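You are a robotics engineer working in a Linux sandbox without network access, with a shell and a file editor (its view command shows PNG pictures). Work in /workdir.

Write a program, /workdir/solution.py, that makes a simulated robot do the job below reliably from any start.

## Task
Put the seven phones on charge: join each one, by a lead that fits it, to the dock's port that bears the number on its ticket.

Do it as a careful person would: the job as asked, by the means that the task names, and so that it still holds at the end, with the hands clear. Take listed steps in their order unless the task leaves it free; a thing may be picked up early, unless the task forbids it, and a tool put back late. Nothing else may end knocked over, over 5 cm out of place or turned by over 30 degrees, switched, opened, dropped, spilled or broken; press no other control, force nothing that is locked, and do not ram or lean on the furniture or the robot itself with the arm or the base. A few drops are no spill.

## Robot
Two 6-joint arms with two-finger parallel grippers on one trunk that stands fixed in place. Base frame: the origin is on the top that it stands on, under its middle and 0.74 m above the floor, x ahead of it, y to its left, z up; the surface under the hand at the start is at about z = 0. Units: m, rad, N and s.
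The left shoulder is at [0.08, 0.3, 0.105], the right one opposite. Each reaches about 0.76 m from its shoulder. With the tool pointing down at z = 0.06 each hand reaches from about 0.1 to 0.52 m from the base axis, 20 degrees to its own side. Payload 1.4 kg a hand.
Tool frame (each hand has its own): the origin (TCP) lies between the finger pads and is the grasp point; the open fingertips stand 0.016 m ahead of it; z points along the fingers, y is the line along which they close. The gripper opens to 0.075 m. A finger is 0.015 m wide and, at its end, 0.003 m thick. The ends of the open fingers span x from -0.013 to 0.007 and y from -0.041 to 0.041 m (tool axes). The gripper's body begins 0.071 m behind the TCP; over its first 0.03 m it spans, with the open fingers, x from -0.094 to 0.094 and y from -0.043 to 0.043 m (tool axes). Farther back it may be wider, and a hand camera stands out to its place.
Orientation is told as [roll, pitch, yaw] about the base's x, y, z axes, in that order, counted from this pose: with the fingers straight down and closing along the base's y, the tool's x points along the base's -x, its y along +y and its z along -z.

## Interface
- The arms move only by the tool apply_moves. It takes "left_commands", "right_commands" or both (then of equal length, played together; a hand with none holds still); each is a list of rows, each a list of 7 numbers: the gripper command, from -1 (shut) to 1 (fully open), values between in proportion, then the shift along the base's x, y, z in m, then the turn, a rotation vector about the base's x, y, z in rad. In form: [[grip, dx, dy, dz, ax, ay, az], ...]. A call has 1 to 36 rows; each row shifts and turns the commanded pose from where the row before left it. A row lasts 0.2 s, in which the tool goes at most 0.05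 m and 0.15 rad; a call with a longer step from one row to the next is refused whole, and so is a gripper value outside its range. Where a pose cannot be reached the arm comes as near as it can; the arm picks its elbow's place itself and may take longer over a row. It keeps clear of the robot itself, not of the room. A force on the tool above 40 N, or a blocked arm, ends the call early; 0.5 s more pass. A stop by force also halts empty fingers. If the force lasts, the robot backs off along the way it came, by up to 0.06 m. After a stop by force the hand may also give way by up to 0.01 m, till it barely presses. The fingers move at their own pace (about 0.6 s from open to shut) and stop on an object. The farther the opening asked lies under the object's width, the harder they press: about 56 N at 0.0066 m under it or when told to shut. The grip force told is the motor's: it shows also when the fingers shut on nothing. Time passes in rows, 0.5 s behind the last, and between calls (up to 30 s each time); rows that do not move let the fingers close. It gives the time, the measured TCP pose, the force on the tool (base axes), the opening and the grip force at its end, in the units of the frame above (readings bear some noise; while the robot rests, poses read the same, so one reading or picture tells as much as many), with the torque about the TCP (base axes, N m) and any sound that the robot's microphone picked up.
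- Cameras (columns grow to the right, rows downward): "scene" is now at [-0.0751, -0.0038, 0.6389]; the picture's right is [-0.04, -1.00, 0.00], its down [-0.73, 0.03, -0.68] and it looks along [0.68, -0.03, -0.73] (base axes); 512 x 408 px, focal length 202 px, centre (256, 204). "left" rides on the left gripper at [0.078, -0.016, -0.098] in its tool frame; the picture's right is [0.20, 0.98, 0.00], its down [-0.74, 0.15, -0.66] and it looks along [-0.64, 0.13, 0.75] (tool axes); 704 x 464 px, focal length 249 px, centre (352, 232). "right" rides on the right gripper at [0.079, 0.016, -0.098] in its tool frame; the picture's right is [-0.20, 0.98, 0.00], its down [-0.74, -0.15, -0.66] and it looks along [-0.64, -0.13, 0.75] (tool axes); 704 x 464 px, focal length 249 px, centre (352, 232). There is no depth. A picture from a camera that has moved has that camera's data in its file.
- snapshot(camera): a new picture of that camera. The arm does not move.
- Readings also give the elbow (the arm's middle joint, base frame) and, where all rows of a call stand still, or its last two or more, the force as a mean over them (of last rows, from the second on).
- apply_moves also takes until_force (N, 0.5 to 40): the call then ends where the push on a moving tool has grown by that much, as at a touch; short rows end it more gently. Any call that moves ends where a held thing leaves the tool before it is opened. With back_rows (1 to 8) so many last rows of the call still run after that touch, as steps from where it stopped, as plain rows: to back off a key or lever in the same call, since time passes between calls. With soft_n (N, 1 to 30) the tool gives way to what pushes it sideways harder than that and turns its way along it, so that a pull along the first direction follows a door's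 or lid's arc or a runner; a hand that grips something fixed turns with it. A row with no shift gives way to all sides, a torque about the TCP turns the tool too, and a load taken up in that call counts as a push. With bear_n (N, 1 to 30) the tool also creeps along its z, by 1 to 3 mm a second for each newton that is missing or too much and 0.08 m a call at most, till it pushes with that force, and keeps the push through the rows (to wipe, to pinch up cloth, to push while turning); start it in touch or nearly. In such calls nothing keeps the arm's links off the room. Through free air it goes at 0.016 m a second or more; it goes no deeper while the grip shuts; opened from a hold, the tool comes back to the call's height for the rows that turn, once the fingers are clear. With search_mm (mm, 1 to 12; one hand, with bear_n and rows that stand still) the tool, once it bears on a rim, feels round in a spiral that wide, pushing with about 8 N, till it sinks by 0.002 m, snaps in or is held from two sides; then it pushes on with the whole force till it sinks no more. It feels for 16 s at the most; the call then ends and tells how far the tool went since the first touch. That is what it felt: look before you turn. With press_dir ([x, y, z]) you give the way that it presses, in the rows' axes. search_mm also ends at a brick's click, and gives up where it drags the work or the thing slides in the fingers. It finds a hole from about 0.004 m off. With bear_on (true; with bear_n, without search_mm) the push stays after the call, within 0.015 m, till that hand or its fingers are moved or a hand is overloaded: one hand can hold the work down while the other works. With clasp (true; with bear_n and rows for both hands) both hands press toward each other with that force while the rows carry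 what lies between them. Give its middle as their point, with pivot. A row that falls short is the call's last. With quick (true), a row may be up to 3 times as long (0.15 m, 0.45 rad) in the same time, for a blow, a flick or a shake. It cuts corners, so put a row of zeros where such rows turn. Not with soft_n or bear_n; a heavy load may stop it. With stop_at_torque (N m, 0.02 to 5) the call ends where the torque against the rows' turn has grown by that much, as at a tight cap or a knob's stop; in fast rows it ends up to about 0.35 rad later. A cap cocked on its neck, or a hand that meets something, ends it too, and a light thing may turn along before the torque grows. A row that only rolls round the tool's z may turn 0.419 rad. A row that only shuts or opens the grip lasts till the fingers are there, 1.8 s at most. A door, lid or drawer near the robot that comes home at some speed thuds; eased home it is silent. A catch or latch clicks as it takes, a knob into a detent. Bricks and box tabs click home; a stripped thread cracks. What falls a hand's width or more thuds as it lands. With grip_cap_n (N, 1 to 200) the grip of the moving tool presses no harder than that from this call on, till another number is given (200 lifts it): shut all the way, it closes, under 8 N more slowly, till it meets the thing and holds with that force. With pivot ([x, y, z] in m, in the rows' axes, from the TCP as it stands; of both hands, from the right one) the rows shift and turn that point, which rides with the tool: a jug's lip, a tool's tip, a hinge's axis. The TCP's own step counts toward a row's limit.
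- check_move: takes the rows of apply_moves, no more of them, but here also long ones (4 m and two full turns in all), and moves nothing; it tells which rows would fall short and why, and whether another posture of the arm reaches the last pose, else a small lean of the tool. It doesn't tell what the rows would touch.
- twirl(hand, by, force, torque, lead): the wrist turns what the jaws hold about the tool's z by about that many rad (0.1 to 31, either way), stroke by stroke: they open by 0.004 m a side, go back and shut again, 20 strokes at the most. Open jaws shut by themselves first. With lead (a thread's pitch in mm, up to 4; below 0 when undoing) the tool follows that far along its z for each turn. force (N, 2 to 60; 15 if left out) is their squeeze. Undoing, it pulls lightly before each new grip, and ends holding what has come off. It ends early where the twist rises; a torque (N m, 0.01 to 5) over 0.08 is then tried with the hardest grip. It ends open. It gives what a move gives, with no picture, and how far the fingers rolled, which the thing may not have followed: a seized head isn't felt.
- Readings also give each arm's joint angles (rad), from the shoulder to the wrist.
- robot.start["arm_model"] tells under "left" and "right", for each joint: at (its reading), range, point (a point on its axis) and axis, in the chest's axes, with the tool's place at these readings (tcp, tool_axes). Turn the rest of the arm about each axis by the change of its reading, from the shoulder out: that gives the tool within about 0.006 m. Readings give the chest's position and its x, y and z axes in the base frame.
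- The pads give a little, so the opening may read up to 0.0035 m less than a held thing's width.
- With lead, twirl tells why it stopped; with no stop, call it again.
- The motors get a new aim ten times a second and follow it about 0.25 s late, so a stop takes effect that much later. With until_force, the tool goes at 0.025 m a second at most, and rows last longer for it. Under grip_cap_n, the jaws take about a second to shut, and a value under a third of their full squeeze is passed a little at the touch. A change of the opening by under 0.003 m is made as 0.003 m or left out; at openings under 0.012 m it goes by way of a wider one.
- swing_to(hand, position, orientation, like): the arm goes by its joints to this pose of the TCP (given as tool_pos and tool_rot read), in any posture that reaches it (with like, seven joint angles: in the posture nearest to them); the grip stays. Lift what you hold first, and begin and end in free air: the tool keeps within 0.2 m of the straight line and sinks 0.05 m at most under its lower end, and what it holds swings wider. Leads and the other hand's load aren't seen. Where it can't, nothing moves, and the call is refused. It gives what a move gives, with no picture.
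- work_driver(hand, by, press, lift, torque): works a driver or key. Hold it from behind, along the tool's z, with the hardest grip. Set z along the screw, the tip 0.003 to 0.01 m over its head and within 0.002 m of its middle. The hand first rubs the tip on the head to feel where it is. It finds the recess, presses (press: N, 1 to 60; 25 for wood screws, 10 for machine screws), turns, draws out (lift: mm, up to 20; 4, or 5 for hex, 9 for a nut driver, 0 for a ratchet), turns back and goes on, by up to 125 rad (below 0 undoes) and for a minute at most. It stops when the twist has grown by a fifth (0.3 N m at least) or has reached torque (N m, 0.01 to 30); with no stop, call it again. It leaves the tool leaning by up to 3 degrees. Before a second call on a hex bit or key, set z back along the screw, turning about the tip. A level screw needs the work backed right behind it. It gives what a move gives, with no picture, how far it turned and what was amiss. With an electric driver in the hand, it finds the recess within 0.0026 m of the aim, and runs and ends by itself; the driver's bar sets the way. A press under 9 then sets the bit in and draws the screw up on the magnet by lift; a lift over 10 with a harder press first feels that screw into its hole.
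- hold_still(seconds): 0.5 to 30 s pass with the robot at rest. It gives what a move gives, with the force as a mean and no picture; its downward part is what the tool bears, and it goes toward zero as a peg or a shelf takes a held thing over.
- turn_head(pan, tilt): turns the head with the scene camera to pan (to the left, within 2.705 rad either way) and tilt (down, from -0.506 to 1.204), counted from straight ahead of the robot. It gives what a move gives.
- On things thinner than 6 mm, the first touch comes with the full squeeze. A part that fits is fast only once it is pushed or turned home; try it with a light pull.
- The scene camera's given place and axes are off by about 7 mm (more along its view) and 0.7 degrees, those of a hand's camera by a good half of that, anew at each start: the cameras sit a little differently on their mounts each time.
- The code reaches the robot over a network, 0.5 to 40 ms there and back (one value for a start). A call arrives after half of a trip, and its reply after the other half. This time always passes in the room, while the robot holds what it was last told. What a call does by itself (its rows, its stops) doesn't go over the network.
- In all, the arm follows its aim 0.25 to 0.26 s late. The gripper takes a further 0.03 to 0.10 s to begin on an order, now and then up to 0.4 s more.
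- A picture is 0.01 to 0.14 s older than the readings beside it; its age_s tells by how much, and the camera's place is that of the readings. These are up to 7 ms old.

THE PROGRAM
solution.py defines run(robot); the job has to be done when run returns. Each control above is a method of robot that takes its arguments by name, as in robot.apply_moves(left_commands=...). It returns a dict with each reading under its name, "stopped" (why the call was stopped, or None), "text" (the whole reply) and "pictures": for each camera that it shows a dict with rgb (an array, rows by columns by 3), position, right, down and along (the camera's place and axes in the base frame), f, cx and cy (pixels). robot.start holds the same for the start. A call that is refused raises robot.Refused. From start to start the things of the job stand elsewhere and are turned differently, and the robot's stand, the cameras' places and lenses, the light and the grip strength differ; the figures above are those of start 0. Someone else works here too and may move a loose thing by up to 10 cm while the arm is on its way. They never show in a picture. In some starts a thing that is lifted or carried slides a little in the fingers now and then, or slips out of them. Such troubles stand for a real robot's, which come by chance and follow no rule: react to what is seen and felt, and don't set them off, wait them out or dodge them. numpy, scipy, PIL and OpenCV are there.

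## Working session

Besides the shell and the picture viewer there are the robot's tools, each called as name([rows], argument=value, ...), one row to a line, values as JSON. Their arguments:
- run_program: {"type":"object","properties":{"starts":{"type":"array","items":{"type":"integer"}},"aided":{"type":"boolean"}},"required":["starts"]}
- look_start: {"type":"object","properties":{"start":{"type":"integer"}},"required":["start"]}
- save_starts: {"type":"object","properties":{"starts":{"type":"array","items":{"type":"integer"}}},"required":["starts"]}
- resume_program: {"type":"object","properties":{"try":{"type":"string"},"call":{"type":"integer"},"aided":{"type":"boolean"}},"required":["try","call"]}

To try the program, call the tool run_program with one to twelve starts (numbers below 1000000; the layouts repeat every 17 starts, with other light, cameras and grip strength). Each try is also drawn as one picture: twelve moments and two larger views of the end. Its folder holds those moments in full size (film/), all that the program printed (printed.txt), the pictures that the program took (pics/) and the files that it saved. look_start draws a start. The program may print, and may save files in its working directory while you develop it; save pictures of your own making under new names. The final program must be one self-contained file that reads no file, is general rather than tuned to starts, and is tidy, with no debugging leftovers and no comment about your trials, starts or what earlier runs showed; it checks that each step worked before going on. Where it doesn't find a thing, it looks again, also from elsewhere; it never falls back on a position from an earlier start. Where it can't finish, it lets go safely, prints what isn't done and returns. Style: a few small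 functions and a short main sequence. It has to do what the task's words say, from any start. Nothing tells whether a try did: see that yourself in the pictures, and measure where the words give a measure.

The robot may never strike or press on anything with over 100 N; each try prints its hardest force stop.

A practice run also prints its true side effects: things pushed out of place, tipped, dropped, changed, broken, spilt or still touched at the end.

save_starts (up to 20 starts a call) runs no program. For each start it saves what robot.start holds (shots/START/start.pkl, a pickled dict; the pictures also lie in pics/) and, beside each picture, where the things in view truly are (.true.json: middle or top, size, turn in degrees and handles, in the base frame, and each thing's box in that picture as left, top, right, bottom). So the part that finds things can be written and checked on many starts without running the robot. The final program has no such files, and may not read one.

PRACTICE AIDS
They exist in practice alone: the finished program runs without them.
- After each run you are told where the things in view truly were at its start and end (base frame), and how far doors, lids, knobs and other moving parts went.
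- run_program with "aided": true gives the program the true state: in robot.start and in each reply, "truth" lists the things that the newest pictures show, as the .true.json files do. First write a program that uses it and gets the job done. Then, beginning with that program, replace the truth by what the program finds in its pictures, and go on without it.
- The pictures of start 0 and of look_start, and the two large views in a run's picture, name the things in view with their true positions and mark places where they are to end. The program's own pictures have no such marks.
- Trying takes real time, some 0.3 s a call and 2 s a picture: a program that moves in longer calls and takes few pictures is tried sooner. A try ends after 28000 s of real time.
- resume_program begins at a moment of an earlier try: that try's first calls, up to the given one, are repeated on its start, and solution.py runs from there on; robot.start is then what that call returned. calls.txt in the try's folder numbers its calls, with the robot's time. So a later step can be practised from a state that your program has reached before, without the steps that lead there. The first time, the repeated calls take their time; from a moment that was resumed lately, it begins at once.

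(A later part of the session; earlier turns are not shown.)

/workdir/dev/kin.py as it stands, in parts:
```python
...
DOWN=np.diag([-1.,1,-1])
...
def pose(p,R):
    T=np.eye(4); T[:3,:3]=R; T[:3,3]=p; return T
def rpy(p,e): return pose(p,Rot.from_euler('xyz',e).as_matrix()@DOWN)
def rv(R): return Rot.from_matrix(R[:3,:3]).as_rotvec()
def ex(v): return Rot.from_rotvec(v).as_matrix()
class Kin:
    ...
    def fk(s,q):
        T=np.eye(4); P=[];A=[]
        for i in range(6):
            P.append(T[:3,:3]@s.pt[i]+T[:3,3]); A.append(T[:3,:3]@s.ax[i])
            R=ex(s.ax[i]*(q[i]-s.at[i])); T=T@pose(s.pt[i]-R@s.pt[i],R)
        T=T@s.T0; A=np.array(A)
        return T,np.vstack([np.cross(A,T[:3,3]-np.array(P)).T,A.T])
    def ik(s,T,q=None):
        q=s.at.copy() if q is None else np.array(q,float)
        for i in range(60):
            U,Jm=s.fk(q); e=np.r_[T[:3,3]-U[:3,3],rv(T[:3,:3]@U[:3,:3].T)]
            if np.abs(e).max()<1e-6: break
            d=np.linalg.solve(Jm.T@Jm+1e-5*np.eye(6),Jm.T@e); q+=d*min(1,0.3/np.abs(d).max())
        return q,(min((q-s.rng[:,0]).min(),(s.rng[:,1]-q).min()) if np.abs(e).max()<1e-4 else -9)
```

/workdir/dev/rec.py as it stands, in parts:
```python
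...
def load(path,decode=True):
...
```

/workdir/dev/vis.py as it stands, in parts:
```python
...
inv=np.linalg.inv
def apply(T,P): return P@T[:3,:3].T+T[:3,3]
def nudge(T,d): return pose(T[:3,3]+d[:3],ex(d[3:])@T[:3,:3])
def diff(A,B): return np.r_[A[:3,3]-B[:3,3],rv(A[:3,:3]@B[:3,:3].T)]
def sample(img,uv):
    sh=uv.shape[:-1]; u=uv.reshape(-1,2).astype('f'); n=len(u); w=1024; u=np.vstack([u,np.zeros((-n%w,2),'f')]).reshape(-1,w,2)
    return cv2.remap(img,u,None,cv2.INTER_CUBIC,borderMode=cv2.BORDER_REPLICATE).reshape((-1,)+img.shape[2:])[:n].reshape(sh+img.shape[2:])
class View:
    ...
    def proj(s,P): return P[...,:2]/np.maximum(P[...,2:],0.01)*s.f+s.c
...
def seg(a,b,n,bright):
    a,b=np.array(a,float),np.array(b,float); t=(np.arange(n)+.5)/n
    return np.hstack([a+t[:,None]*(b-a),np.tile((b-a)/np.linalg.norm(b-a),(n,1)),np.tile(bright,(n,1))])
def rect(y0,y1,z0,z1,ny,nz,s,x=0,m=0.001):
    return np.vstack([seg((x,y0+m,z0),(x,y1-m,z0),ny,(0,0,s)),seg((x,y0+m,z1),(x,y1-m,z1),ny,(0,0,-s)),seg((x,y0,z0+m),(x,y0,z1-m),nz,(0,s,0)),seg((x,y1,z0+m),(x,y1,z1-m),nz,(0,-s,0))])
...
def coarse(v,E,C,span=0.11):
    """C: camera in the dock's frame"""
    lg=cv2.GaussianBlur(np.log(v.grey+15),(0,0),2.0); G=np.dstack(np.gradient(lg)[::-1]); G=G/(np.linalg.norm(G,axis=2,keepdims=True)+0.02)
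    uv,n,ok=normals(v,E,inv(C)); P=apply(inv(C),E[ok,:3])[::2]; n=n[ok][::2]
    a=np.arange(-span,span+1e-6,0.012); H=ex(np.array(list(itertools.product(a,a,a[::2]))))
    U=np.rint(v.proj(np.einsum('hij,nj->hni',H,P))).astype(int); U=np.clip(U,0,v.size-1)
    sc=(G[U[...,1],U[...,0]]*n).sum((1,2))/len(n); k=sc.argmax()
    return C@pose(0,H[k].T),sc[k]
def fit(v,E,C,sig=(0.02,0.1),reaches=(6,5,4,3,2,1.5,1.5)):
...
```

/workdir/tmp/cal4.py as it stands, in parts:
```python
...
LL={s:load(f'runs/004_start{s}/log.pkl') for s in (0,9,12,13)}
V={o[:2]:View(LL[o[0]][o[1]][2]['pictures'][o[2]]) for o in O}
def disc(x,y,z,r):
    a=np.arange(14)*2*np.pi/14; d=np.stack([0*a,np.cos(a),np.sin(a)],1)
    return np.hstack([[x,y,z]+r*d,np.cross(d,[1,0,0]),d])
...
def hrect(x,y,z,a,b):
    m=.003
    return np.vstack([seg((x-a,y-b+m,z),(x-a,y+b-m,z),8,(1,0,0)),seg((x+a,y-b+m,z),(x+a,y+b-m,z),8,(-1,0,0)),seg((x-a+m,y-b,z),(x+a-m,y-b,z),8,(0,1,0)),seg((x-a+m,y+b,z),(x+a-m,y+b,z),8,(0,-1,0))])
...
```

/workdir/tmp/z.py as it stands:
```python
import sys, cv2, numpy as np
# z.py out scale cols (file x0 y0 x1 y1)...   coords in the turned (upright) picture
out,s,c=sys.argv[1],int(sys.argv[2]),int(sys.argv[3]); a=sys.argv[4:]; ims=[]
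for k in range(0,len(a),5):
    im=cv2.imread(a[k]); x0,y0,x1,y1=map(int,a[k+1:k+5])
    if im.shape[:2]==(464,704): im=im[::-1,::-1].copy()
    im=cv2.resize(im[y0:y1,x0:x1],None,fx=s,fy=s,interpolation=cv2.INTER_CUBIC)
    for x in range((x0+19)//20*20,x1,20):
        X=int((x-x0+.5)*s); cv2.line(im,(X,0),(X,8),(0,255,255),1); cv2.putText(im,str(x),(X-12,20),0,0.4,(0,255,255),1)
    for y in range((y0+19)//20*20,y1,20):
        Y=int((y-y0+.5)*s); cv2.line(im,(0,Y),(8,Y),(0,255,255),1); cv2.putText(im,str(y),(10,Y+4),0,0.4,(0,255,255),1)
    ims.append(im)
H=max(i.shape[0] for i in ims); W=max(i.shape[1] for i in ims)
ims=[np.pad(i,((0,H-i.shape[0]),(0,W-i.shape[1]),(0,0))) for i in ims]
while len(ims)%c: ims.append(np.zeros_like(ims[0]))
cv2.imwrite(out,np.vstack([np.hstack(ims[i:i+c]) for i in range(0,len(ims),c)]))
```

View /workdir/tmp/a.png

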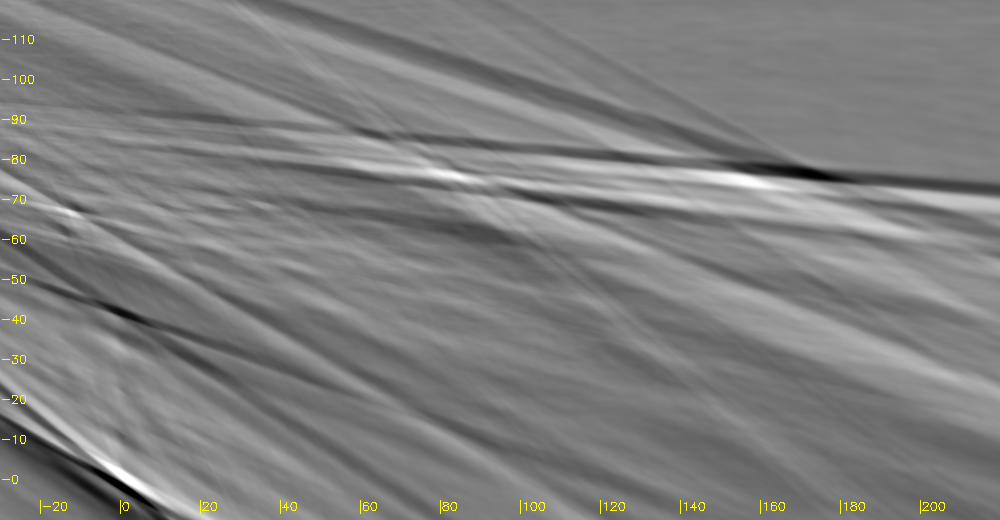

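```bash
cd /workdir && cat > tmp/cal6.py <<'E'
import sys; sys.path.insert(0,'dev'); sys.path.insert(0,'tmp')
from cal4 import *
O=pickle.load(open('tmp/cal5.pkl','rb'))
names='w h a b z0 z1 sx sz sw sh rx rz rr tx ta tb tz tz2 railx railz topx topz portx'.split()
g0=np.array([7.15,3,32.8,17,18,22,-13.8,63.3,4.65,1.5,-14,65.4,3,28,19,19,68.4,72.4,168,76,0.9,57.7,0])*1e-3
def model(g):
    w,h,a,b,z0,z1,sx,sz,sw,sh,rx,rz,rr,tx,ta,tb,tz,tz2,lx,lz,ex_,ez,px=g; E=[]
    for k in range(1,9):
        y=(4.5-k)*PITCH
        E+= [rect(y-w,y+w,PZ-h,PZ+h,6,3,-1,px),rect(y-b,y+a,PZ-z0,PZ+z1,10,8,1,m=0.002),seg((ex_,y-.006,ez),(ex_,y+.006,ez),3,(0,0,1))]
    for j in range(7):
        y=(3-j)*.09
        if j in (2,5): E+=[disc(rx,y,rz,rr),hrect(tx,y,tz2,ta,tb)]
        else: E+=[rect(y-sw,y+sw,sz-sh,sz+sh,5,3,-1,sx,0.0008),hrect(tx,y,tz,ta,tb)]
    E.append(seg((lx,-.33,lz),(lx,.33,lz),80,(0,0,-1)))
    return np.vstack(E)
def solve(O,g0,free):
    B=np.stack([model(g0+1e-3*e)[:,:3]-model(g0)[:,:3] for e in np.eye(len(g0))]); E0=model(g0)[:,:3]; m=len(g0); N=m+4
    def one(o,g,d):
        P=(E0+np.tensordot(g[:m],B,1))[o[4]['idx']]; P=apply(inv(nudge(o[3],d*1e-3)),P); x=P[:,:2]/P[:,2:]; r2=(x**2).sum(1)[:,None]
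        uv=x*(1+g[m+3]*0.01*r2)*(249+g[m])+[351.5+g[m+1],231.5+g[m+2]]
        return ((uv-o[4]['uv'])*o[4]['nrm']).sum(1)
    g=np.zeros(N); D=np.zeros((len(O),6))
    for it in range(3):
        A=np.zeros((N,N)); b=np.zeros(N); S=[]; rr=[]
        for o,d in zip(O,D):
            r=one(o,g,d); Jg=np.stack([(one(o,g+1e-3*e,d)-r)/1e-3 for e in np.eye(N)],1); Jd=np.stack([(one(o,g,d+1e-3*e)-r)/1e-3 for e in np.eye(6)],1)
            M=np.linalg.pinv(Jd); Q=Jg-Jd@(M@Jg); A+=Q.T@Q; b+=Q.T@r; S.append((M,r,Jg)); rr.append(r)
        A+=np.diag(np.where(free,0,1e12)); dg=-np.linalg.solve(A,b); g+=dg
        for d,(M,r,Jg) in zip(D,S): d-=M@(r+Jg@dg)
    print(len(O),'f,cx,cy,k1',g[m:],'sd',(np.sqrt(np.diag(inv(A)))*0.2)[m:],'rms',np.concatenate(rr).std().round(3)); return g0+g[:m]*1e-3,D
m=len(g0)
for it in range(4):
    E=model(g0); O=[o[:3]+fit(V[o[:2]],E,o[3],reaches=(2,1.5,1.5))+o[5:] for o in O]
    g0,D=solve(O,g0,[1]*m+[0]*4); O=[o[:3]+(nudge(o[3],d*1e-3),)+o[4:] for o,d in zip(O,D)]
print({n:round(float(x)*1000,2) for n,x in zip(names,g0)})
print((solve(O,g0,[1]*(m+4))[0]-g0)*1000)
for s in (0,9,12,13):
    for h in ('left','right'):
        print(s,h,end=' '); solve([o for o in O if o[0]==s and o[2]==h],g0,[0]*m+[1]*4)
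pickle.dump((O,model(g0)),open('tmp/cal6.pkl','wb'))
E
python3 tmp/cal6.py
```

```text
65 f,cx,cy,k1 [ 0.  0. -0. -0.] sd [0. 0. 0. 0.] rms 0.232
65 f,cx,cy,k1 [ 0.  0. -0. -0.] sd [0. 0. 0. 0.] rms 0.234
65 f,cx,cy,k1 [ 0.  0. -0. -0.] sd [0. 0. 0. 0.] rms 0.234
65 f,cx,cy,k1 [ 0.  0. -0. -0.] sd [0. 0. 0. 0.] rms 0.235
{'w': 6.96, 'h': 2.99, 'a': 32.82, 'b': 16.79, 'z0': 18.61, 'z1': 22.01, 'sx': -13.31, 'sz': 63.63, 'sw': 4.57, 'sh': 1.49, 'rx': -13.26, 'rz': 65.65, 'rr': 2.92, 'tx': 28.15, 'ta': 18.91, 'tb': 18.86, 'tz': 67.91, 'tz2': 72.04, 'railx': 172.97, 'railz': 73.61, 'topx': 1.0, 'topz': 57.73, 'portx': -0.41}
65 f,cx,cy,k1 [ 0.36  0.09 -0.96 -0.01] sd [0.08 0.04 0.07 0.  ] rms 0.234
[ 0.    0.    0.   -0.    0.01  0.02 -0.07  0.1   0.    0.   -0.08  0.1   0.   -0.11 -0.04 -0.    0.07  0.08 -0.32 -0.04 -0.05  0.06  0.  ]
0 left 8 f,cx,cy,k1 [ 0.24 -0.56 -0.54 -0.03] sd [0.13 0.13 0.11 0.01] rms 0.243
0 right 9 f,cx,cy,k1 [ 0.17  0.43 -0.19 -0.04] sd [0.12 0.11 0.11 0.01] rms 0.215
9 left 7 f,cx,cy,k1 [ 0.28 -0.12  0.17  0.02] sd [0.19 0.19 0.15 0.02] rms 0.225
9 right 5 f,cx,cy,k1 [-0.34  0.18 -0.29 -0.04] sd [0.16 0.15 0.14 0.01] rms 0.223
12 left 9 f,cx,cy,k1 [ 0.36 -0.52 -0.45 -0.05] sd [0.14 0.13 0.11 0.01] rms 0.223
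12 right 10 f,cx,cy,k1 [-0.12  0.48 -0.06 -0.02] sd [0.11 0.1  0.1  0.01] rms 0.222
13 left 10 f,cx,cy,k1 [ 0.55 -0.12 -0.52  0.  ] sd [0.09 0.09 0.09 0.01] rms 0.239
13 right 7 f,cx,cy,k1 [ 0.57  0.33  0.14 -0.03] sd [0.17 0.18 0.14 0.02] rms 0.237
```

```bash
cd /workdir && cat > tmp/cal7.py <<'E'
import sys; sys.path.insert(0,'dev'); sys.path.insert(0,'tmp')
from cal4 import *
O,E=pickle.load(open('tmp/cal6.pkl','rb'))
for s,y in ((0,0.0),(9,-0.125),(12,0.0),(13,0.105)):
    st=LL[s][0][2]; K={h:Kin(st,h) for h in ('left','right')}; OO=[o for o in O if o[0]==s]
    def res(x,show=False):
        D=pose((0.468+x[0],y+x[1],0.002),ex([0,0,x[2]])); r=[]
        for o in OO:
            h=o[2]; p=x[3:21] if h=='left' else x[21:]
            Tr=rpy(o[6][h+'_tool_pos'],o[6][h+'_tool_rot']); q=np.array(o[6][h+'_joint angles'])[J]
            X=inv(rpy(st[h+'_tool_pos'],st[h+'_tool_rot']))@View(st['pictures'][h]).read
            Tr=o[5]@inv(X)
            T=K[h].fk(q+p[:6]+p[6:12]*(q-K[h].at))[0]@inv(K[h].fk(q)[0])@Tr
            d=diff(D@o[3]@inv(nudge(X,p[12:])),T); r.append(d/[.001,.001,.001,.003,.003,.003])
            if show: print(h[0],o[1],d[:3]*1000,np.degrees(d[3:]))
        sg=np.r_[[.04]*6,[.06]*6,[.003]*3,[.005]*3]
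        return np.r_[np.ravel(r),x[3:21]/sg,x[21:]/sg]
    f=least_squares(res,np.zeros(39)); x=f.x; print(s,'dock',x[:2]*1000,np.degrees(x[2]).round(2),'rms',f.fun[:-36].reshape(-1,6).std(0))
    for p in (x[3:21],x[21:]): print('  off',np.degrees(p[:6]),'gain%',p[6:12]*100,'mount',p[12:15]*1000,np.degrees(p[15:]))
    if s==12: res(x,True)
E
python3 tmp/cal7.py
```

```text
0 dock [-10.89   5.1 ] 1.96 rms [0.87 0.91 0.41 0.56 1.04 0.72]
  off [-1.4   1.04 -1.09  3.88  2.16 -0.16] gain% [ 0.87  1.98  1.34 -0.02  1.05  0.62] mount [-1.9   0.79  3.21] [-0.23 -0.01 -0.01]
  off [ 1.51  1.18 -1.84  0.51 -0.56 -0.6 ] gain% [ 0.73  2.39  2.14  0.52 -1.56  1.  ] mount [ 2.92 -1.3  -3.5 ] [-0.04  0.02  0.02]
9 dock [-7.25 -4.91] -1.01 rms [ 5.64 12.84  3.72  3.25  2.32  0.97]
  off [ 0.61  1.43 -2.64  0.88 -0.84 -0.35] gain% [ 0.12  1.24  1.35  0.1  -0.25  0.01] mount [ 2.04 -7.92  1.17] [-0.5  -0.11  0.15]
  off [-6.03  8.73 -7.    3.78 -0.88 -7.41] gain% [14.68  2.98 10.63  5.58  6.9  14.95] mount [  3.13   8.88 -19.54] [ 0.42 -0.72 -0.28]
12 dock [ -7.15 -14.91] -0.55 rms [0.7  1.03 0.76 0.8  1.12 0.66]
  off [ 0.23  0.94 -1.55  1.27  0.24  0.97] gain% [1.21 2.32 1.88 0.16 1.41 0.91] mount [ 5.25  4.15 -2.83] [ 0.12 -0.38 -0.11]
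  off [-0.64  1.35 -2.02  2.9   0.89 -4.28] gain% [ 0.72  2.38  1.88  0.47 -0.68  0.58] mount [ 1.32  2.1  -4.3 ] [ 0.09  0.09 -0.11]
l 5 [-0.08  0.63 -0.03] [-0.05  0.22  0.13]
r 6 [-0.83 -0.39 -0.44] [ 0.05  0.17 -0.12]
l 8 [-0.2  -1.37 -1.09] [ 0.24 -0.03  0.08]
r 9 [-0.12 -0.99  0.11] [ 0.1  -0.4   0.09]
l 11 [-1.28  1.24  1.  ] [ 0.09 -0.25  0.04]
r 12 [-0.59  1.18 -0.48] [-0.22  0.02 -0.09]
l 14 [0.02 0.38 0.33] [-0.2   0.1  -0.12]
r 15 [1.1  0.26 0.32] [-0.14  0.02 -0.16]
l 17 [0.06 0.71 0.08] [-0.22 -0.02  0.  ]
r 18 [-0.44  0.71 -0.3 ] [-0.06 -0.07  0.06]
l 20 [ 0.01  0.58 -0.45] [-0.13 -0.04 -0.04]
r 21 [-0.02 -0.57  0.03] [ 0.06 -0.02  0.02]
l 23 [ 1.08  0.06 -1.36] [0.09 0.05 0.04]
r 24 [ 0.36 -0.91 -0.07] [0.16 0.03 0.16]
r 27 [-0.5  -1.35  0.03] [-0.08 -0.01 -0.22]
r 30 [ 0.45 -0.49 -0.14] [ 0.17 -0.11  0.17]
l 32 [-1.01  0.3   1.26] [ 0.11 -0.48 -0.1 ]
l 36 [ 1.39 -2.09  1.49] [ 0.03  0.28 -0.16]
r 37 [0.6  2.1  1.52] [-0.11  0.27  0.09]
13 dock [-12.12  -9.35] 0.56 rms [0.75 0.88 0.42 0.71 1.01 0.89]
  off [-0.29  0.47 -1.02  2.57  1.64  2.1 ] gain% [ 0.9   1.43  1.34 -0.27  0.38  0.72] mount [-0.44  1.55  1.77] [-0.13  0.02 -0.06]
  off [-0.16  1.38 -1.37  1.65 -0.16 -3.41] gain% [0.92 2.39 1.62 0.95 0.58 0.28] mount [-3.25 -0.2   2.48] [-0.24 -0.06 -0.06]
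```

```bash
cd /workdir && cat > tmp/tips.py <<'E'
import sys; sys.path.insert(0,'dev')
from vis import *; from rec import load; import pickle
np.set_printoptions(suppress=True,linewidth=200,precision=2)
def mount(grey,v,X,w,tip=(0,0.0015,0.016)):
    A=[];b=[];uvs=[]
    for s in (1,-1):
        P=np.array([tip[0],s*(w/2+tip[1]),tip[2]]); uv=v.proj(apply(inv(X),P))
        g=np.stack(np.meshgrid(np.arange(-30,30,.25),np.arange(-45,25,.25)),-1)+uv; p=sample(grey,g)
        lo,hi=np.percentile(p,[5,60]); n,lab=cv2.connectedComponents((p<(lo+hi)/2).astype('u1')); k=np.bincount(lab[0][lab[0]>0]).argmax()
        pts=g[lab==k]; e=pts[pts[:,1]>pts[:,1].max()-2].mean(0); uvs.append(e)
        d=X[:3,:3]@np.r_[(e-v.c)/v.f,1]; d/=np.linalg.norm(d); M=np.eye(3)-np.outer(d,d); A.append(M); b.append(M@P)
    t,r=np.linalg.lstsq(np.vstack(A),np.concatenate(b))[:2]
    return (t-X[:3,3])*1000,np.sqrt(r)*1000
for s in (0,9,12,13):
    L=load(f'runs/004_start{s}/log.pkl'); st=L[0][2]
    for h,ii in (('left',(0,5,8,11)),('right',(0,6,9,12))):
        vs=[View(L[i][2]['pictures'][h]) for i in ii]; X=inv(Kin(st,h).T0)@vs[0].read
        print(s,h,X[:3,3]*1000,*mount(np.max([v.grey for v in vs],0),vs[0],X,0.075),*mount(vs[3 if h=='left' else 2].grey,vs[0],X,0.075))
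R={'left':[],'right':[]}
for s in range(17):
    st=pickle.load(open(f'shots/{s}/start.pkl','rb'))
    for h in R:
        v=View(st['pictures'][h]); t,r=mount(v.grey,v,inv(Kin(st,h).T0)@v.read,0.075)
        if r<0.7 and np.abs(t).max()<9: R[h].append(t)
for h in R: print(h,len(R[h]),np.mean(R[h],0),np.std(R[h],0))
# stiffness
L=pickle.load(open('runs/003_start0/log.pkl','rb')); st=pickle.load(open('shots/0/start.pkl','rb'))
for h,i,T in (('left',6,rpy((0.43,0.14,0.06),(0,-0.4,0))),('left',9,rpy((0.43,0.26,0.05),(0,-0.5,0))),('right',9,rpy((0.43,-0.26,0.05),(0,-0.5,0))),('right',6,rpy((0.43,-0.14,0.06),(0,-0.4,0))),('left',3,rpy((0.42,0.22,0.06),(0,0,0))),('right',3,rpy((0.42,-0.22,0.06),(0,0,0)))):
    K=Kin(st,h); r=L[i][2]; q=K.ik(rpy(r[h+'_tool_pos'],r[h+'_tool_rot']))[0]; print(h,i,'dq mrad',(K.ik(T)[0]-q)*1000,'tau',-K.fk(q)[1].T@np.r_[r[h+'_wrist_force'],r[h+'_torque']])
E
python3 tmp/tips.py
```

```text
0 left [ 78.72 -16.07 -97.43] [-10.18  -3.04   6.76] [0.25] [-10.1   -3.06   6.84] [0.25]
0 right [ 77.65  16.57 -97.89] [-0.79  0.74  1.55] [0.01] [-0.79  0.74  1.58] [0.02]
9 left [ 78.36 -16.04 -97.47] [-5.3  -2.37  3.13] [0.47] [-5.14 -2.42  3.32] [0.27]
9 right [ 78.89  15.48 -97.95] [-4.38 -0.34  4.45] [0.09] [ -7.37  13.4  -14.35] [3.09]
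12 left [ 78.91 -16.37 -97.74] [ 0.69  1.86 -0.04] [0.2] [ 14.17 -11.51 -29.23] [8.79]
12 right [ 77.56  16.12 -97.93] [-3.52  2.69 -0.99] [0.33] [-3.55  2.67 -0.94] [0.32]
13 left [ 78.68 -16.04 -97.69] [-6.57 -1.54  5.18] [0.1] [-6.49 -1.56  5.18] [0.16]
13 right [ 77.96  15.89 -97.93] [-9.89  0.66  9.14] [0.09] [-9.9   0.65  9.18] [0.09]Traceback (most recent call last):
  File "/workdir/tmp/tips.py", line 23, in <module>
    v=View(st['pictures'][h]); t,r=mount(v.grey,v,inv(Kin(st,h).T0)@v.read,0.075)
                                   ~~~~~^^^^^^^^^^^^^^^^^^^^^^^^^^^^^^^^^^^^^^^^^
  File "/workdir/tmp/tips.py", line 9, in mount
    lo,hi=np.percentile(p,[5,60]); n,lab=cv2.connectedComponents((p<(lo+hi)/2).astype('u1')); k=np.bincount(lab[0][lab[0]>0]).argmax()
                                                                                                ~~~~~~~~~~~~~~~~~~~~~~~~~~~~~~~~~~~~^^
ValueError: attempt to get argmax of an empty sequence
```

```bash
cd /workdir && python3 - <<'E'
s=open('tmp/tips.py').read()
s=s.replace("        v=View(st['pictures'][h]); t,r=mount(v.grey,v,inv(Kin(st,h).T0)@v.read,0.075)\n","        v=View(st['pictures'][h])\n        try: t,r=mount(v.grey,v,inv(Kin(st,h).T0)@v.read,0.075)\n        except Exception: continue\n")
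open('tmp/tips.py','w').write(s)
E
python3 tmp/tips.py | tail -8
cat > dev/exp.py <<'E'
from vis import *; from rec import Rec
import pickle
from scipy.optimize import least_squares
np.set_printoptions(suppress=True,linewidth=220,precision=1)
EDGES=pickle.load(open('/workdir/tmp/cal6.pkl','rb'))[1]; EDGES[:,2]+=0.002
TIP=np.array([0,0.002,0.016])
def mount(grey,v,X,w):
    A=[];b=[]
    for s in (1,-1):
        P=np.array([TIP[0],s*(w/2+TIP[1]),TIP[2]]); uv=v.proj(apply(inv(X),P))
        g=np.stack(np.meshgrid(np.arange(-30,30,.25),np.arange(-45,25,.25)),-1)+uv; p=sample(grey,g)
        lo,hi=np.percentile(p,[5,60]); n,lab=cv2.connectedComponents((p<(lo+hi)/2).astype('u1')); k=np.bincount(lab[0][lab[0]>0]).argmax()
        pts=g[lab==k]; e=pts[pts[:,1]>pts[:,1].max()-2].mean(0)
        d=X[:3,:3]@np.r_[(e-v.c)/v.f,1]; d/=np.linalg.norm(d); M=np.eye(3)-np.outer(d,d); A.append(M); b.append(M@P)
    return pose(np.linalg.lstsq(np.vstack(A),np.concatenate(b))[0],X[:3,:3])
class Arm:
    def __init__(s,robot,h,D):
        s.robot=robot; s.h=h; s.K=Kin(robot.start,h); s.cmd=s.K.T0.copy(); s.q=s.K.at.copy(); s.g=1; s.take(robot.start)
        s.X0=inv(s.K.T0)@View(robot.start['pictures'][h]).read; s.X=s.X0; s.D=D; s.p=np.zeros(12); s.obs=[]
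    def take(s,r):
        s.r=r; s.read=rpy(r[s.h+'_tool_pos'],r[s.h+'_tool_rot']); s.q=s.K.ik(s.read,s.q)[0]; s.F=np.array(r[s.h+'_wrist_force'])
    def bent(s,q,p): return q+p[:6]+(p[6:]+[.01,.02,.018,0,0,0])*(q-s.K.at)
    def true(s,q,p=None): return inv(s.D)@s.K.fk(s.bent(q,s.p if p is None else p))[0]
    def to_read(s,T):
        qt=s.K.ik(s.D@T,s.q)[0]; q=qt
        for i in range(3): q=q+qt-s.bent(q,s.p)
        return s.K.fk(q)[0]
    def send(s,Ts,step=0.03,n0=1,wait=0,**k):
        rows=[]
        for T in Ts:
            d=diff(T,s.cmd); n=max(n0,int(np.ceil(max(np.linalg.norm(d[:3])/step,np.linalg.norm(d[3:])/(4*step))))); rows+=[[s.g,*(d/n)]]*n; s.cmd=T
        r=s.robot.apply_moves(**{s.h+'_commands':rows+[[s.g,0,0,0,0,0,0]]*wait},**k); s.take(r)
        x=[l for l in r['text'].split('\n') if not l.startswith(('t:','left_','right_','chest','head','left joints','right joints'))]
        if x or r['stopped']: print('  !!',s.robot.n,r['stopped'],x)
    def go(s,*Ts,**k): s.send([s.to_read(T) for T in Ts],**k)
    def snap(s): return View(s.robot.snapshot(camera=s.h)['pictures'][s.h])
    def look(s,v=None,learn=True):
        v=v or s.snap(); q=s.K.ik(v.read@inv(s.X0),s.q)[0]; C0=s.true(q)@s.X
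        C,sc=coarse(v,EDGES,C0,0.036 if s.obs else 0.12); C,info=fit(v,EDGES,C,sig=(0.004,0.02) if s.obs else (0.02,0.1)); v.C=C; v.T=C@inv(s.X); v.q=q; v.info=info
        if learn:
            s.obs.append((q,v.T))
            f=lambda p: np.r_[np.ravel([diff(T,s.true(q,p))/[.001,.001,.001,.004,.004,.004] for q,T in s.obs[-8:]]),p/np.repeat([.04,.01],6)]
            s.p=least_squares(f,s.p,max_nfev=4).x
        d=diff(v.T,C0@inv(s.X)); print('  look',s.robot.n,info['n'],info['of'],'surprise',d[:3]*1000,np.degrees(d[3:]))
        s.fix=v.T@inv(s.true(q)); return v
    def now(s): return s.fix@s.true(s.q)
    def tell(s,tag=''):
        T=s.now(); qc=s.K.ik(s.cmd,s.q)[0]
        print(s.robot.n,tag,'tip',apply(T,np.array([0,0,.016]))*1000,'rot',np.degrees(rv(T[:3,:3]@DOWN)),'F',s.F,'dq',(qc-s.q)*1000,'tau10',-10*s.K.fk(s.q)[1].T@np.r_[s.F,s.r[s.h+'_torque']],'w',s.r[s.h+'_grip_width'],s.r[s.h+'_grip_force'])
def truth(robot,name,D):
    t=[t for t in robot.last['truth'] if t['name']==name]
    if not t: return None
    t=t[0]; return inv(D)@pose(t['centre'],ex([0,0,np.radians(t['yaw']+90)])@ex([0,np.radians(t['tilt']-90),0]))
def tool_at(P,back,z,tilt=0.5):
    yaw=np.arctan2(P[1,0],P[0,0]); R=ex([0,0,yaw])@ex([0,-tilt,0])@DOWN; p=P[:3,3]-back*P[:3,0]; p[2]=z
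    return pose(p-R[:,2]*0.016,R)
E
cat > solution.py <<'E'
import sys; sys.path.insert(0,'/workdir/dev')
from exp import *
def run(robot):
    robot=Rec(robot); D=pose((0.457,0.005,0),ex([0,0,np.radians(1.96)])); a=Arm(robot,'left',D)
    vs=[]
    for y in (0.25,0.1):
        a.send([rpy((0.28,y,0.12),(0,-0.2,0))],wait=1); vs.append(a.snap())
    a.X=mount(np.max([v.grey for v in vs],0),vs[0],a.X0,0.075)
    for v in vs: a.look(v)
    name='red wide plug'; P=truth(robot,name,D); a.g=-0.1
    def say():
        P=truth(robot,name,D)
        if P is not None: print('     true plug',P[:3,3]*1000,np.degrees(rv(P)))
    a.go(tool_at(P,0.008,0.03),wait=1); a.look(); a.tell()
    a.go(tool_at(P,0.008,0.015),wait=1); a.look(); a.tell()
    for z in (0.004,0,-0.004,-0.008,-0.012):
        a.go(tool_at(P,0.008,z)); a.tell(z); a.look(learn=False); a.tell()
    a.go(tool_at(P,0.008,-0.004)); a.g=-1; a.send([a.cmd]); a.tell('shut'); a.look(learn=False); say()
    a.go(tool_at(P,0.02,0.02),wait=1); a.look(); a.tell('lifted'); say()
    G=pose((-0.035,0.225,0.022),np.eye(3))
    a.go(tool_at(G,0.008,0.018),wait=1); a.look(); a.tell('before'); say()
    for ax in (1,2,0):
        for s in (1,-1,-1,1):
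            for i in range(4):
                a.send([nudge(a.cmd,np.eye(6)[ax]*s*0.0007)]); a.tell((ax,s))
            a.look(learn=False); a.tell('seen')
E
```

```text
left 8 [-4.56  0.2   1.44] [2.38 2.07 2.67]
right 11 [-3.29  0.34  1.87] [1.77 2.53 2.53]
left 6 dq mrad [  64.57   15.37    8.94 -155.51 -185.81   26.57] tau [ 4.65  2.08  0.06 -1.13 -1.9   0.23]
left 9 dq mrad [-31.54  19.01  22.84 -42.91  38.63 -20.  ] tau [-1.55  2.89  2.48  0.57  0.38 -0.15]
right 9 dq mrad [-71.1    8.85  31.69 -11.28 174.99 -40.06] tau [-4.72  2.08  2.21  0.76  1.87 -0.43]
right 6 dq mrad [ -4.16 -10.87  22.84 -41.94 -15.85  -0.37] tau [ 0.05 -0.37 -0.99 -0.72 -0.02  0.07]
left 3 dq mrad [ -0.7   16.48 -12.52  -1.99  -0.39  -2.7 ] tau [ 0.03 -0.27 -1.06 -0.86 -0.03  0.08]
right 3 dq mrad [  5.09   2.33  14.6  -20.89   5.86   5.09] tau [ 0.29  1.14  0.35 -0.37 -0.07  0.16]
```

run_program(starts=[0], aided=true)

```text
start 0: the program ran to its end; ended at 51 s after 85 calls; force stops 0; side effects: none; picture: runs/005_start0/film.png
truly, at the start (base frame, m): white dock lead middle [0.201, 0.233, 0.002]; white wide plug middle [0.306, 0.244, 0.004], turned -95.0 degrees; white slim plug middle [0.303, 0.205, 0.004], turned -95.0 degrees; red dock lead middle [0.295, 0.15, 0.002]; red wide plug middle [0.392, 0.191, 0.004], turned -75.0 degrees; red slim plug middle [0.402, 0.152, 0.004], turned -78.0 degrees; grey dock lead middle [0.301, 0.078, 0.002]; grey wide plug middle [0.402, 0.095, 0.004], turned -88.0 degrees; grey round plug middle [0.409, 0.058, 0.005], turned -96.0 degrees; blue dock lead middle [0.285, -0.004, 0.003]; blue wide plug middle [0.389, 0.017, 0.004], turned -90.0 degrees; blue slim plug middle [0.39, -0.023, 0.004], turned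 -90.0 degrees; black dock lead middle [0.235, -0.04, 0.002]; black wide plug middle [0.336, -0.009, 0.004], turned -84.0 degrees; yellow dock lead middle [0.279, -0.236, 0.003]; yellow wide plug middle [0.359, -0.172, 0.004], turned -71.0 degrees
truly, at the end (base frame, m): white dock lead middle [0.201, 0.233, 0.002]; white wide plug middle [0.306, 0.244, 0.004], turned -95.0 degrees; white slim plug middle [0.303, 0.205, 0.004], turned -95.0 degrees; red dock lead middle [0.297, 0.15, 0.002]; red wide plug middle [0.397, 0.188, 0.004], turned -78.0 degrees; red slim plug middle [0.402, 0.152, 0.004], turned -78.0 degrees; grey dock lead middle [0.301, 0.078, 0.002]; grey wide plug middle [0.402, 0.095, 0.004], turned -88.0 degrees; grey round plug middle [0.409, 0.058, 0.005], turned -96.0 degrees; blue dock lead middle [0.285, -0.004, 0.003]; blue wide plug middle [0.389, 0.017, 0.004], turned -90.0 degrees; blue slim plug middle [0.39, -0.023, 0.004], turned -90.0 degrees; black dock lead middle [0.235, -0.04, 0.002]; black wide plug middle [0.336, -0.009, 0.004], turned -84.0 degrees; yellow dock lead middle [0.279, -0.236, 0.003]; yellow wide plug middle [0.359, -0.172, 0.004], turned -71.0 degrees
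5  0.4  2.9] tau10 [-1.6  0.2  0.5  0.4  0.4 -0.2] w 0.0 40.4
72 (0, -1) tip [-40.  229.6  18.4] rot [  0.  -29.   -1.5] F [0.1 0.3 0.4] dq [ 1.1  3.1 -2.4  4.2  0.4  2.9] tau10 [ 1.2  1.6  1.5  0.6 -0.7  0.2] w 0.0 40.9
73 (0, -1) tip [-40.  229.6  18.4] rot [  0.  -29.   -1.5] F [0.  0.5 0. ] dq [1.7 0.7 0.3 4.  0.7 3.3] tau10 [ 1.8 -0.2 -0.5 -0.4 -1.1  0.4] w 0.0 40.4
74 (0, -1) tip [-40.2 229.7  18.4] rot [  0.1 -29.   -1.5] F [ 1.7 -1.2 -0.6] dq [ 1.1 -1.4  2.8  3.1 -1.6  2.8] tau10 [-3.  -0.5  4.8  4.2  1.5 -0.4] w 0.0 40.6
  look 75 265 419 surprise [ 0.7  2.8 -0.5] [ 0.2  0.1 -0.9]
75 seen tip [-40.3 229.5  18.2] rot [  0.1 -28.9  -1.4] F [ 1.7 -1.2 -0.6] dq [ 1.1 -1.4  2.8  3.1 -1.6  2.8] tau10 [-3.  -0.5  4.8  4.2  1.5 -0.4] w 0.0 40.6
76 (0, -1) tip [-40.5 229.8  18.3] rot [  0.1 -28.8  -1.4] F [ 3.6 -2.3 -1.2] dq [ 3.4 -3.1  5.3  1.8  1.3  3.8] tau10 [-4.9 -1.4  9.6  8.3  2.2 -1.1] w 0.0 40.7
77 (0, -1) tip [-40.9 229.4  17.9] rot [  0.1 -28.9  -1.5] F [ 0.4 -0.2  0.1] dq [ 1.6 -4.8  5.2  4.2 -0.8  4. ] tau10 [-0.4  0.9  2.1  1.4  0.2 -0.1] w 0.0 41.1
78 (0, -1) tip [-42.2 229.7  17.7] rot [  0.1 -28.8  -1.5] F [ 0.5 -0.4 -0.7] dq [ 2.1 -4.5  4.7  2.4 -0.1  4.2] tau10 [-0.8 -1.8 -0.   1.   0.3 -0.3] w 0.0 40.2
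79 (0, -1) tip [-44.2 229.3  17.2] rot [  0.1 -28.7  -1.6] F [ 1.8 -0.4 -0.3] dq [ 0.9 -2.2  0.7  2.4  1.7  4.7] tau10 [ 0.4 -0.2  4.7  3.5 -0.4 -0.2] w 0.0 40.2
  look 80 261 422 surprise [ 0.8  3.7 -0.5] [ 0.2  0.1 -0.7]
80 seen tip [-44.2 230.2  17.2] rot [  0.1 -28.6  -1.5] F [ 1.8 -0.4 -0.3] dq [ 0.9 -2.2  0.7  2.4  1.7  4.7] tau10 [ 0.4 -0.2  4.7  3.5 -0.4 -0.2] w 0.0 40.2
81 (0, 1) tip [-43.9 231.1  17.1] rot [  0.1 -28.6  -1.4] F [-0.1  0.2  0.1] dq [ 2.7 -0.2 -1.7  2.8  1.1  5.3] tau10 [ 0.5  0.2 -0.2 -0.2 -0.2  0.2] w 0.0 40.7
82 (0, 1) tip [-43.8 230.9  17. ] rot [  0.1 -28.6  -1.4] F [-0.9 -0.1 -0.4] dq [ 1.6  1.5 -4.1  3.3  0.5  4.4] tau10 [-1.1 -1.7 -3.9 -2.1  0.8 -0.3] w 0.0 40.0
83 (0, 1) tip [-42.6 231.5  17.7] rot [  0.1 -28.7  -1.4] F [-1.8  1.1  0. ] dq [ 3.8  3.2 -3.8  3.4  1.3  6.5] tau10 [ 2.5 -1.4 -6.7 -4.7 -1.2  0.3] w 0.0 40.1
84 (0, 1) tip [-41.5 230.5  17.7] rot [  0.2 -28.9  -1.3] F [-1.8  0.8 -1.7] dq [ 0.6  2.2 -3.3  5.7 -1.3  3.2] tau10 [  1.   -6.9 -11.6  -5.7  -0.6   0.7] w 0.0 40.7
  look 85 260 421 surprise [ 0.9  3.6 -0.4] [ 0.1  0.  -0.8]
85 seen tip [-41.4 230.4  17.8] rot [  0.1 -28.9  -1.4] F [-1.8  0.8 -1.7] dq [ 0.6  2.2 -3.3  5.7 -1.3  3.2] tau10 [  1.   -6.9 -11.6  -5.7  -0.6   0.7] w 0.0 40.7
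```

```bash
cd /workdir && head -36 runs/005_start0/printed.txt | cut -c1-200; sed -n '37,84p' runs/005_start0/printed.txt | grep -v look | cut -c1-62; cd runs/005_start0/pics; F=($(ls *_left.png)); python3 /workdir/tmp/z.py /workdir/tmp/a.png 3 3 $(for i in 4 5 7 9 10 12; do echo ${F[$i]} 250 170 460 340; done)
```

```text
  look 4 225 520 surprise [-15.2   9.6   2.7] [4.6 3.2 4.1]
  look 4 462 698 surprise [ 0.6  6.8 -0.8] [-0.8  0.9 -1.8]
  look 6 307 427 surprise [ 1.6  4.9 -2.3] [-0.   0.1 -1.4]
6  tip [-63.8 190.1  28.6] rot [  2.7 -28.3  11.5] F [-2.8  1.3 -0.4] dq [ 1.5 -2.7  7.1 -4.1  4.8 -1.5] tau10 [  0.8  -3.  -11.1  -7.4  -0.4   0.8] w 0.0341 0.0
  look 8 237 422 surprise [ 2.   3.  -0.5] [-0.1  0.7 -0.9]
8  tip [-63.9 190.   16.8] rot [  2.7 -27.6  11.8] F [ 1.6 -0.6  0.4] dq [ 7.7  3.5  7.1 -9.2 10.8  9.1] tau10 [-0.   2.1  6.4  3.8  0.1 -0.3] w 0.0341 0.1
9 0.004 tip [-63.2 188.8  11.5] rot [  3.1 -28.4  11.8] F [-0.3  0.5  7.4] dq [  2.   13.1  16.5 -23.   -1.9   9.8] tau10 [ 1.5 22.7 19.3  2.9 -2.6  0.7] w 0.0343 0.3
  look 10 241 420 surprise [ 1.9  3.  -1.6] [-0.1 -0.9 -0.6]
10  tip [-62.5 189.9  10.3] rot [  3.  -29.8  11.9] F [-0.3  0.5  7.4] dq [  2.   13.1  16.5 -23.   -1.9   9.8] tau10 [ 1.5 22.7 19.3  2.9 -2.6  0.7] w 0.0343 0.3
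11 0 tip [-62.2 190.3  10. ] rot [  3.  -29.9  12. ] F [-0.9 -1.1  7.6] dq [  2.6  20.4  23.8 -36.6  -3.7   9.1] tau10 [-4.5 22.9 19.8  2.9 -0.2  0.2] w 0.0343 0.4
  look 12 240 420 surprise [ 1.9  2.7 -1.4] [-0.1 -0.9 -0.7]
12  tip [-62.2 190.   10.2] rot [  3.  -29.9  11.9] F [-0.9 -1.1  7.6] dq [  2.6  20.4  23.8 -36.6  -3.7   9.1] tau10 [-4.5 22.9 19.8  2.9 -0.2  0.2] w 0.0343 0.4
13 -0.004 tip [-61.6 189.9   9.6] rot [  3.1 -30.3  11.9] F [-2.1 -0.1 10. ] dq [  0.1  28.6  27.3 -43.7  -9.6   8.9] tau10 [-3.  29.8 22.1  1.3 -1.3  0.9] w 0.0343 0.3
  look 14 237 420 surprise [ 1.6  2.6 -0.7] [-0.1 -0.8 -0.7]
14  tip [-62.  189.8  10.2] rot [  3.1 -30.2  11.9] F [-2.1 -0.1 10. ] dq [  0.1  28.6  27.3 -43.7  -9.6   8.9] tau10 [-3.  29.8 22.1  1.3 -1.3  0.9] w 0.0343 0.3
15 -0.008 tip [-61.4 190.5   9.8] rot [  3.2 -30.4  11.9] F [-4.  -1.4 11.5] dq [  1.2  36.5  32.9 -54.5 -12.1  11. ] tau10 [-8.7 33.4 22.2 -0.7  0.3  0.1] w 0.0343 0.7
  look 16 229 420 surprise [ 1.6  2.1 -0.4] [ 0.  -0.7 -0.7]
16  tip [-61.5 190.   10.1] rot [  3.3 -30.3  11.8] F [-4.  -1.4 11.5] dq [  1.2  36.5  32.9 -54.5 -12.1  11. ] tau10 [-8.7 33.4 22.2 -0.7  0.3  0.1] w 0.0343 0.7
17 -0.012 tip [-61.  190.    9.7] rot [  3.1 -30.6  11.8] F [-3.8 -0.9 15.9] dq [  1.6  46.8  34.9 -60.6 -11.8  12.6] tau10 [-7.  47.4 35.   2.2 -1.7  0.8] w 0.0343 0.7
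  look 18 231 420 surprise [1.8 2.  0.3] [-0.  -0.6 -0.8]
18  tip [-60.7 189.9  10.4] rot [  3.1 -30.6  11.8] F [-3.8 -0.9 15.9] dq [  1.6  46.8  34.9 -60.6 -11.8  12.6] tau10 [-7.  47.4 35.   2.2 -1.7  0.8] w 0.0343 0.7
20 shut tip [-58.7 189.4   5.3] rot [  2.9 -30.5  11.6] F [0.5 0.2 2. ] dq [ 4.9 15.4 13.1 -5.1 -6.5 18.3] tau10 [ 1.1  6.6  7.   2.  -1.2  0.5] w 0.0 39.9
  look 21 197 413 surprise [ 2.   3.  -0.5] [-0.  -0.1 -0.6]
     true plug [-53.7 184.9   4. ] [ 0.  0. 10.]
  look 23 241 430 surprise [ 1.4  3.2 -3.2] [-0.2 -1.4 -0.5]
23 lifted tip [-76.  187.9  15.5] rot [  2.9 -29.9  12. ] F [ 1.2  0.1 -0.3] dq [ 3.1 -2.8 -3.3  6.3  0.9 10. ] tau10 [ 1.7 -0.1  2.7  2.4 -1.   0.2] w 0.0 40.8
     true plug [-53.7 184.9   4. ] [ 0.  0. 10.]
  look 25 264 422 surprise [ 0.5  4.2 -0.1] [ 0.4 -0.1 -1.3]
25 before tip [-44.5 230.9  19.2] rot [  0.3 -28.5  -1.4] F [-0.6  0.5 -0.8] dq [ 1.9  7.6 -1.7 -9.7 -1.9  3.2] tau10 [ 1.  -3.3 -5.  -2.4 -0.3  0.3] w 0.0 40.5
     true plug [-53.7 184.9   4. ] [ 0.  0. 10.]
26 (1, 1) tip [-44.5 231.   19.2] rot [  0.3 -28.5  -1.4] F [-0.6 -0.3 -0.8] dq [ 0.   7.  -1.  -9.9 -2.9  1.6] tau10 [-1.3 -3.  -4.2 -1.8  0.8 -0.5] w 0.0 40.4
27 (1, 1) tip [-43.7 231.7  19.4] rot [  0.3 -28.6  -1.3] F [-1.   0.   1.2] dq [ 0.3  6.2 -0.1 -8.3 -4.2  0.4] tau10 [-0.7  3.4  0.6 -1.2  0.3 -0.3] w 0.0 40.7
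28 (1, 1) tip [-43.7 232.6  19.4] rot [  0.3 -28.6  -1.3] F [-0.3 -0.1 -0.7] dq [ 0.9  6.4 -0.3 -8.2 -3.9  1. ] tau10 [-0.5 -2.8 -3.4 -1.5  0.1 -0. ] w 0.0 40.7
29 (1, 1) tip [-43.5 233.1  19.5] rot [  0.3 -28.6  -1.3] F [ 0.5 -0.5  0.3] dq [ 0.5  5.7  1.  -8.7 -4.1  0.6] tau10 [-1.4  1.3  2.9  1.6  0.7 -0.3] w 0.0 40.6
  look 30 260 419 surprise [ 0.5  3.  -0.4] [ 0.1 -0.1 -1. ]
30 seen tip [-43.4 233.2  19.2] rot [  0.3 -28.7  -1.4] F [ 0.5 -0.5  0.3] dq [ 0.5  5.7  1.  -8.7 -4.1  0.6] tau10 [-1.4  1.3  2.9  1.6  0.7 -0.3] w 0.0 40.6
31 (1, -1) tip [-43.3 233.1  18.9] rot [  0.3 -28.7  -1.4] F [
32 (1, -1) tip [-42.6 232.2  18.2] rot [  0.2 -28.8  -1.5] F [
33 (1, -1) tip [-42.6 232.2  18.2] rot [  0.1 -28.8  -1.5] F [
34 (1, -1) tip [-43.  231.3  17.7] rot [  0.2 -28.8  -1.6] F [
35 seen tip [-42.1 233.3  16.9] rot [  0.1 -30.2  -1.5] F [1.1
36 (1, -1) tip [-41.7 233.2  17.1] rot [  0.  -30.3  -1.5] F [
37 (1, -1) tip [-41.8 231.8  17.7] rot [  0.  -30.3  -1.5] F [
38 (1, -1) tip [-41.5 230.5  17.5] rot [ -0.  -30.3  -1.7] F [
39 (1, -1) tip [-41.3 230.1  17.6] rot [ -0.  -30.3  -1.7] F [
40 seen tip [-41.6 229.7  18.4] rot [  0.1 -28.9  -1.5] F [-0.
41 (1, 1) tip [-41.6 229.9  18.5] rot [  0.1 -28.9  -1.4] F [-
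42 (1, 1) tip [-41.4 230.6  18.5] rot [  0.1 -28.9  -1.4] F [0
43 (1, 1) tip [-41.6 231.2  18.5] rot [  0.1 -28.9  -1.3] F [-
44 (1, 1) tip [-41.5 231.5  18.5] rot [  0.1 -28.9  -1.3] F [-
45 seen tip [-41.9 229.6  18.7] rot [  0.1 -28.8  -1.5] F [-0.
46 (2, 1) tip [-42.1 230.   19. ] rot [  0.1 -28.7  -1.4] F [-
47 (2, 1) tip [-42.  229.5  18.8] rot [  0.1 -28.7  -1.5] F [-
48 (2, 1) tip [-41.6 229.3  20.1] rot [  0.1 -28.7  -1.5] F [-
49 (2, 1) tip [-42.5 229.   19.9] rot [  0.1 -28.5  -1.6] F [-
50 seen tip [-42.3 229.9  19.2] rot [  0.1 -28.6  -1.5] F [-0.
51 (2, -1) tip [-42.1 230.6  18.9] rot [  0.2 -28.6  -1.4] F [
52 (2, -1) tip [-41.7 230.3  19. ] rot [  0.1 -28.7  -1.4] F [
53 (2, -1) tip [-41.7 230.3  19.1] rot [  0.1 -28.7  -1.4] F [
54 (2, -1) tip [-40.7 230.7  19.3] rot [  0.1 -28.9  -1.3] F [
55 seen tip [-40.9 229.8  19.5] rot [  0.2 -28.8  -1.4] F [ 2.
56 (2, -1) tip [-40.6 229.6  19.3] rot [  0.  -28.9  -1.5] F [
57 (2, -1) tip [-40.6 229.5  19.3] rot [  0.2 -28.8  -1.4] F [
58 (2, -1) tip [-41.3 228.9  18.3] rot [  0.  -28.9  -1.5] F [
59 (2, -1) tip [-40.9 228.8  16.7] rot [  0.  -28.9  -1.5] F [
60 seen tip [-40.7 229.5  17. ] rot [  0.  -29.1  -1.4] F [-4.
61 (2, 1) tip [-40.9 229.7  17.1] rot [  0.  -28.9  -1.4] F [0
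62 (2, 1) tip [-41.4 230.3  17. ] rot [  0.1 -28.8  -1.4] F [-
63 (2, 1) tip [-41.4 230.3  17. ] rot [  0.1 -28.8  -1.4] F [-
64 (2, 1) tip [-41.9 230.2  16.9] rot [  0.1 -28.8  -1.4] F [ 
65 seen tip [-41.9 230.2  16.6] rot [  0.1 -28.7  -1.4] F [ 0.
66 (0, 1) tip [-41.8 230.   16.6] rot [  0.1 -28.7  -1.4] F [-
67 (0, 1) tip [-40.4 229.7  17.6] rot [  0.1 -28.9  -1.5] F [-
68 (0, 1) tip [-39.9 230.   17.8] rot [  0.  -28.9  -1.4] F [-
69 (0, 1) tip [-39.9 230.   17.9] rot [  0.  -28.9  -1.4] F [-
70 seen tip [-39.9 229.6  18.1] rot [  0.  -29.   -1.5] F [-1.
```

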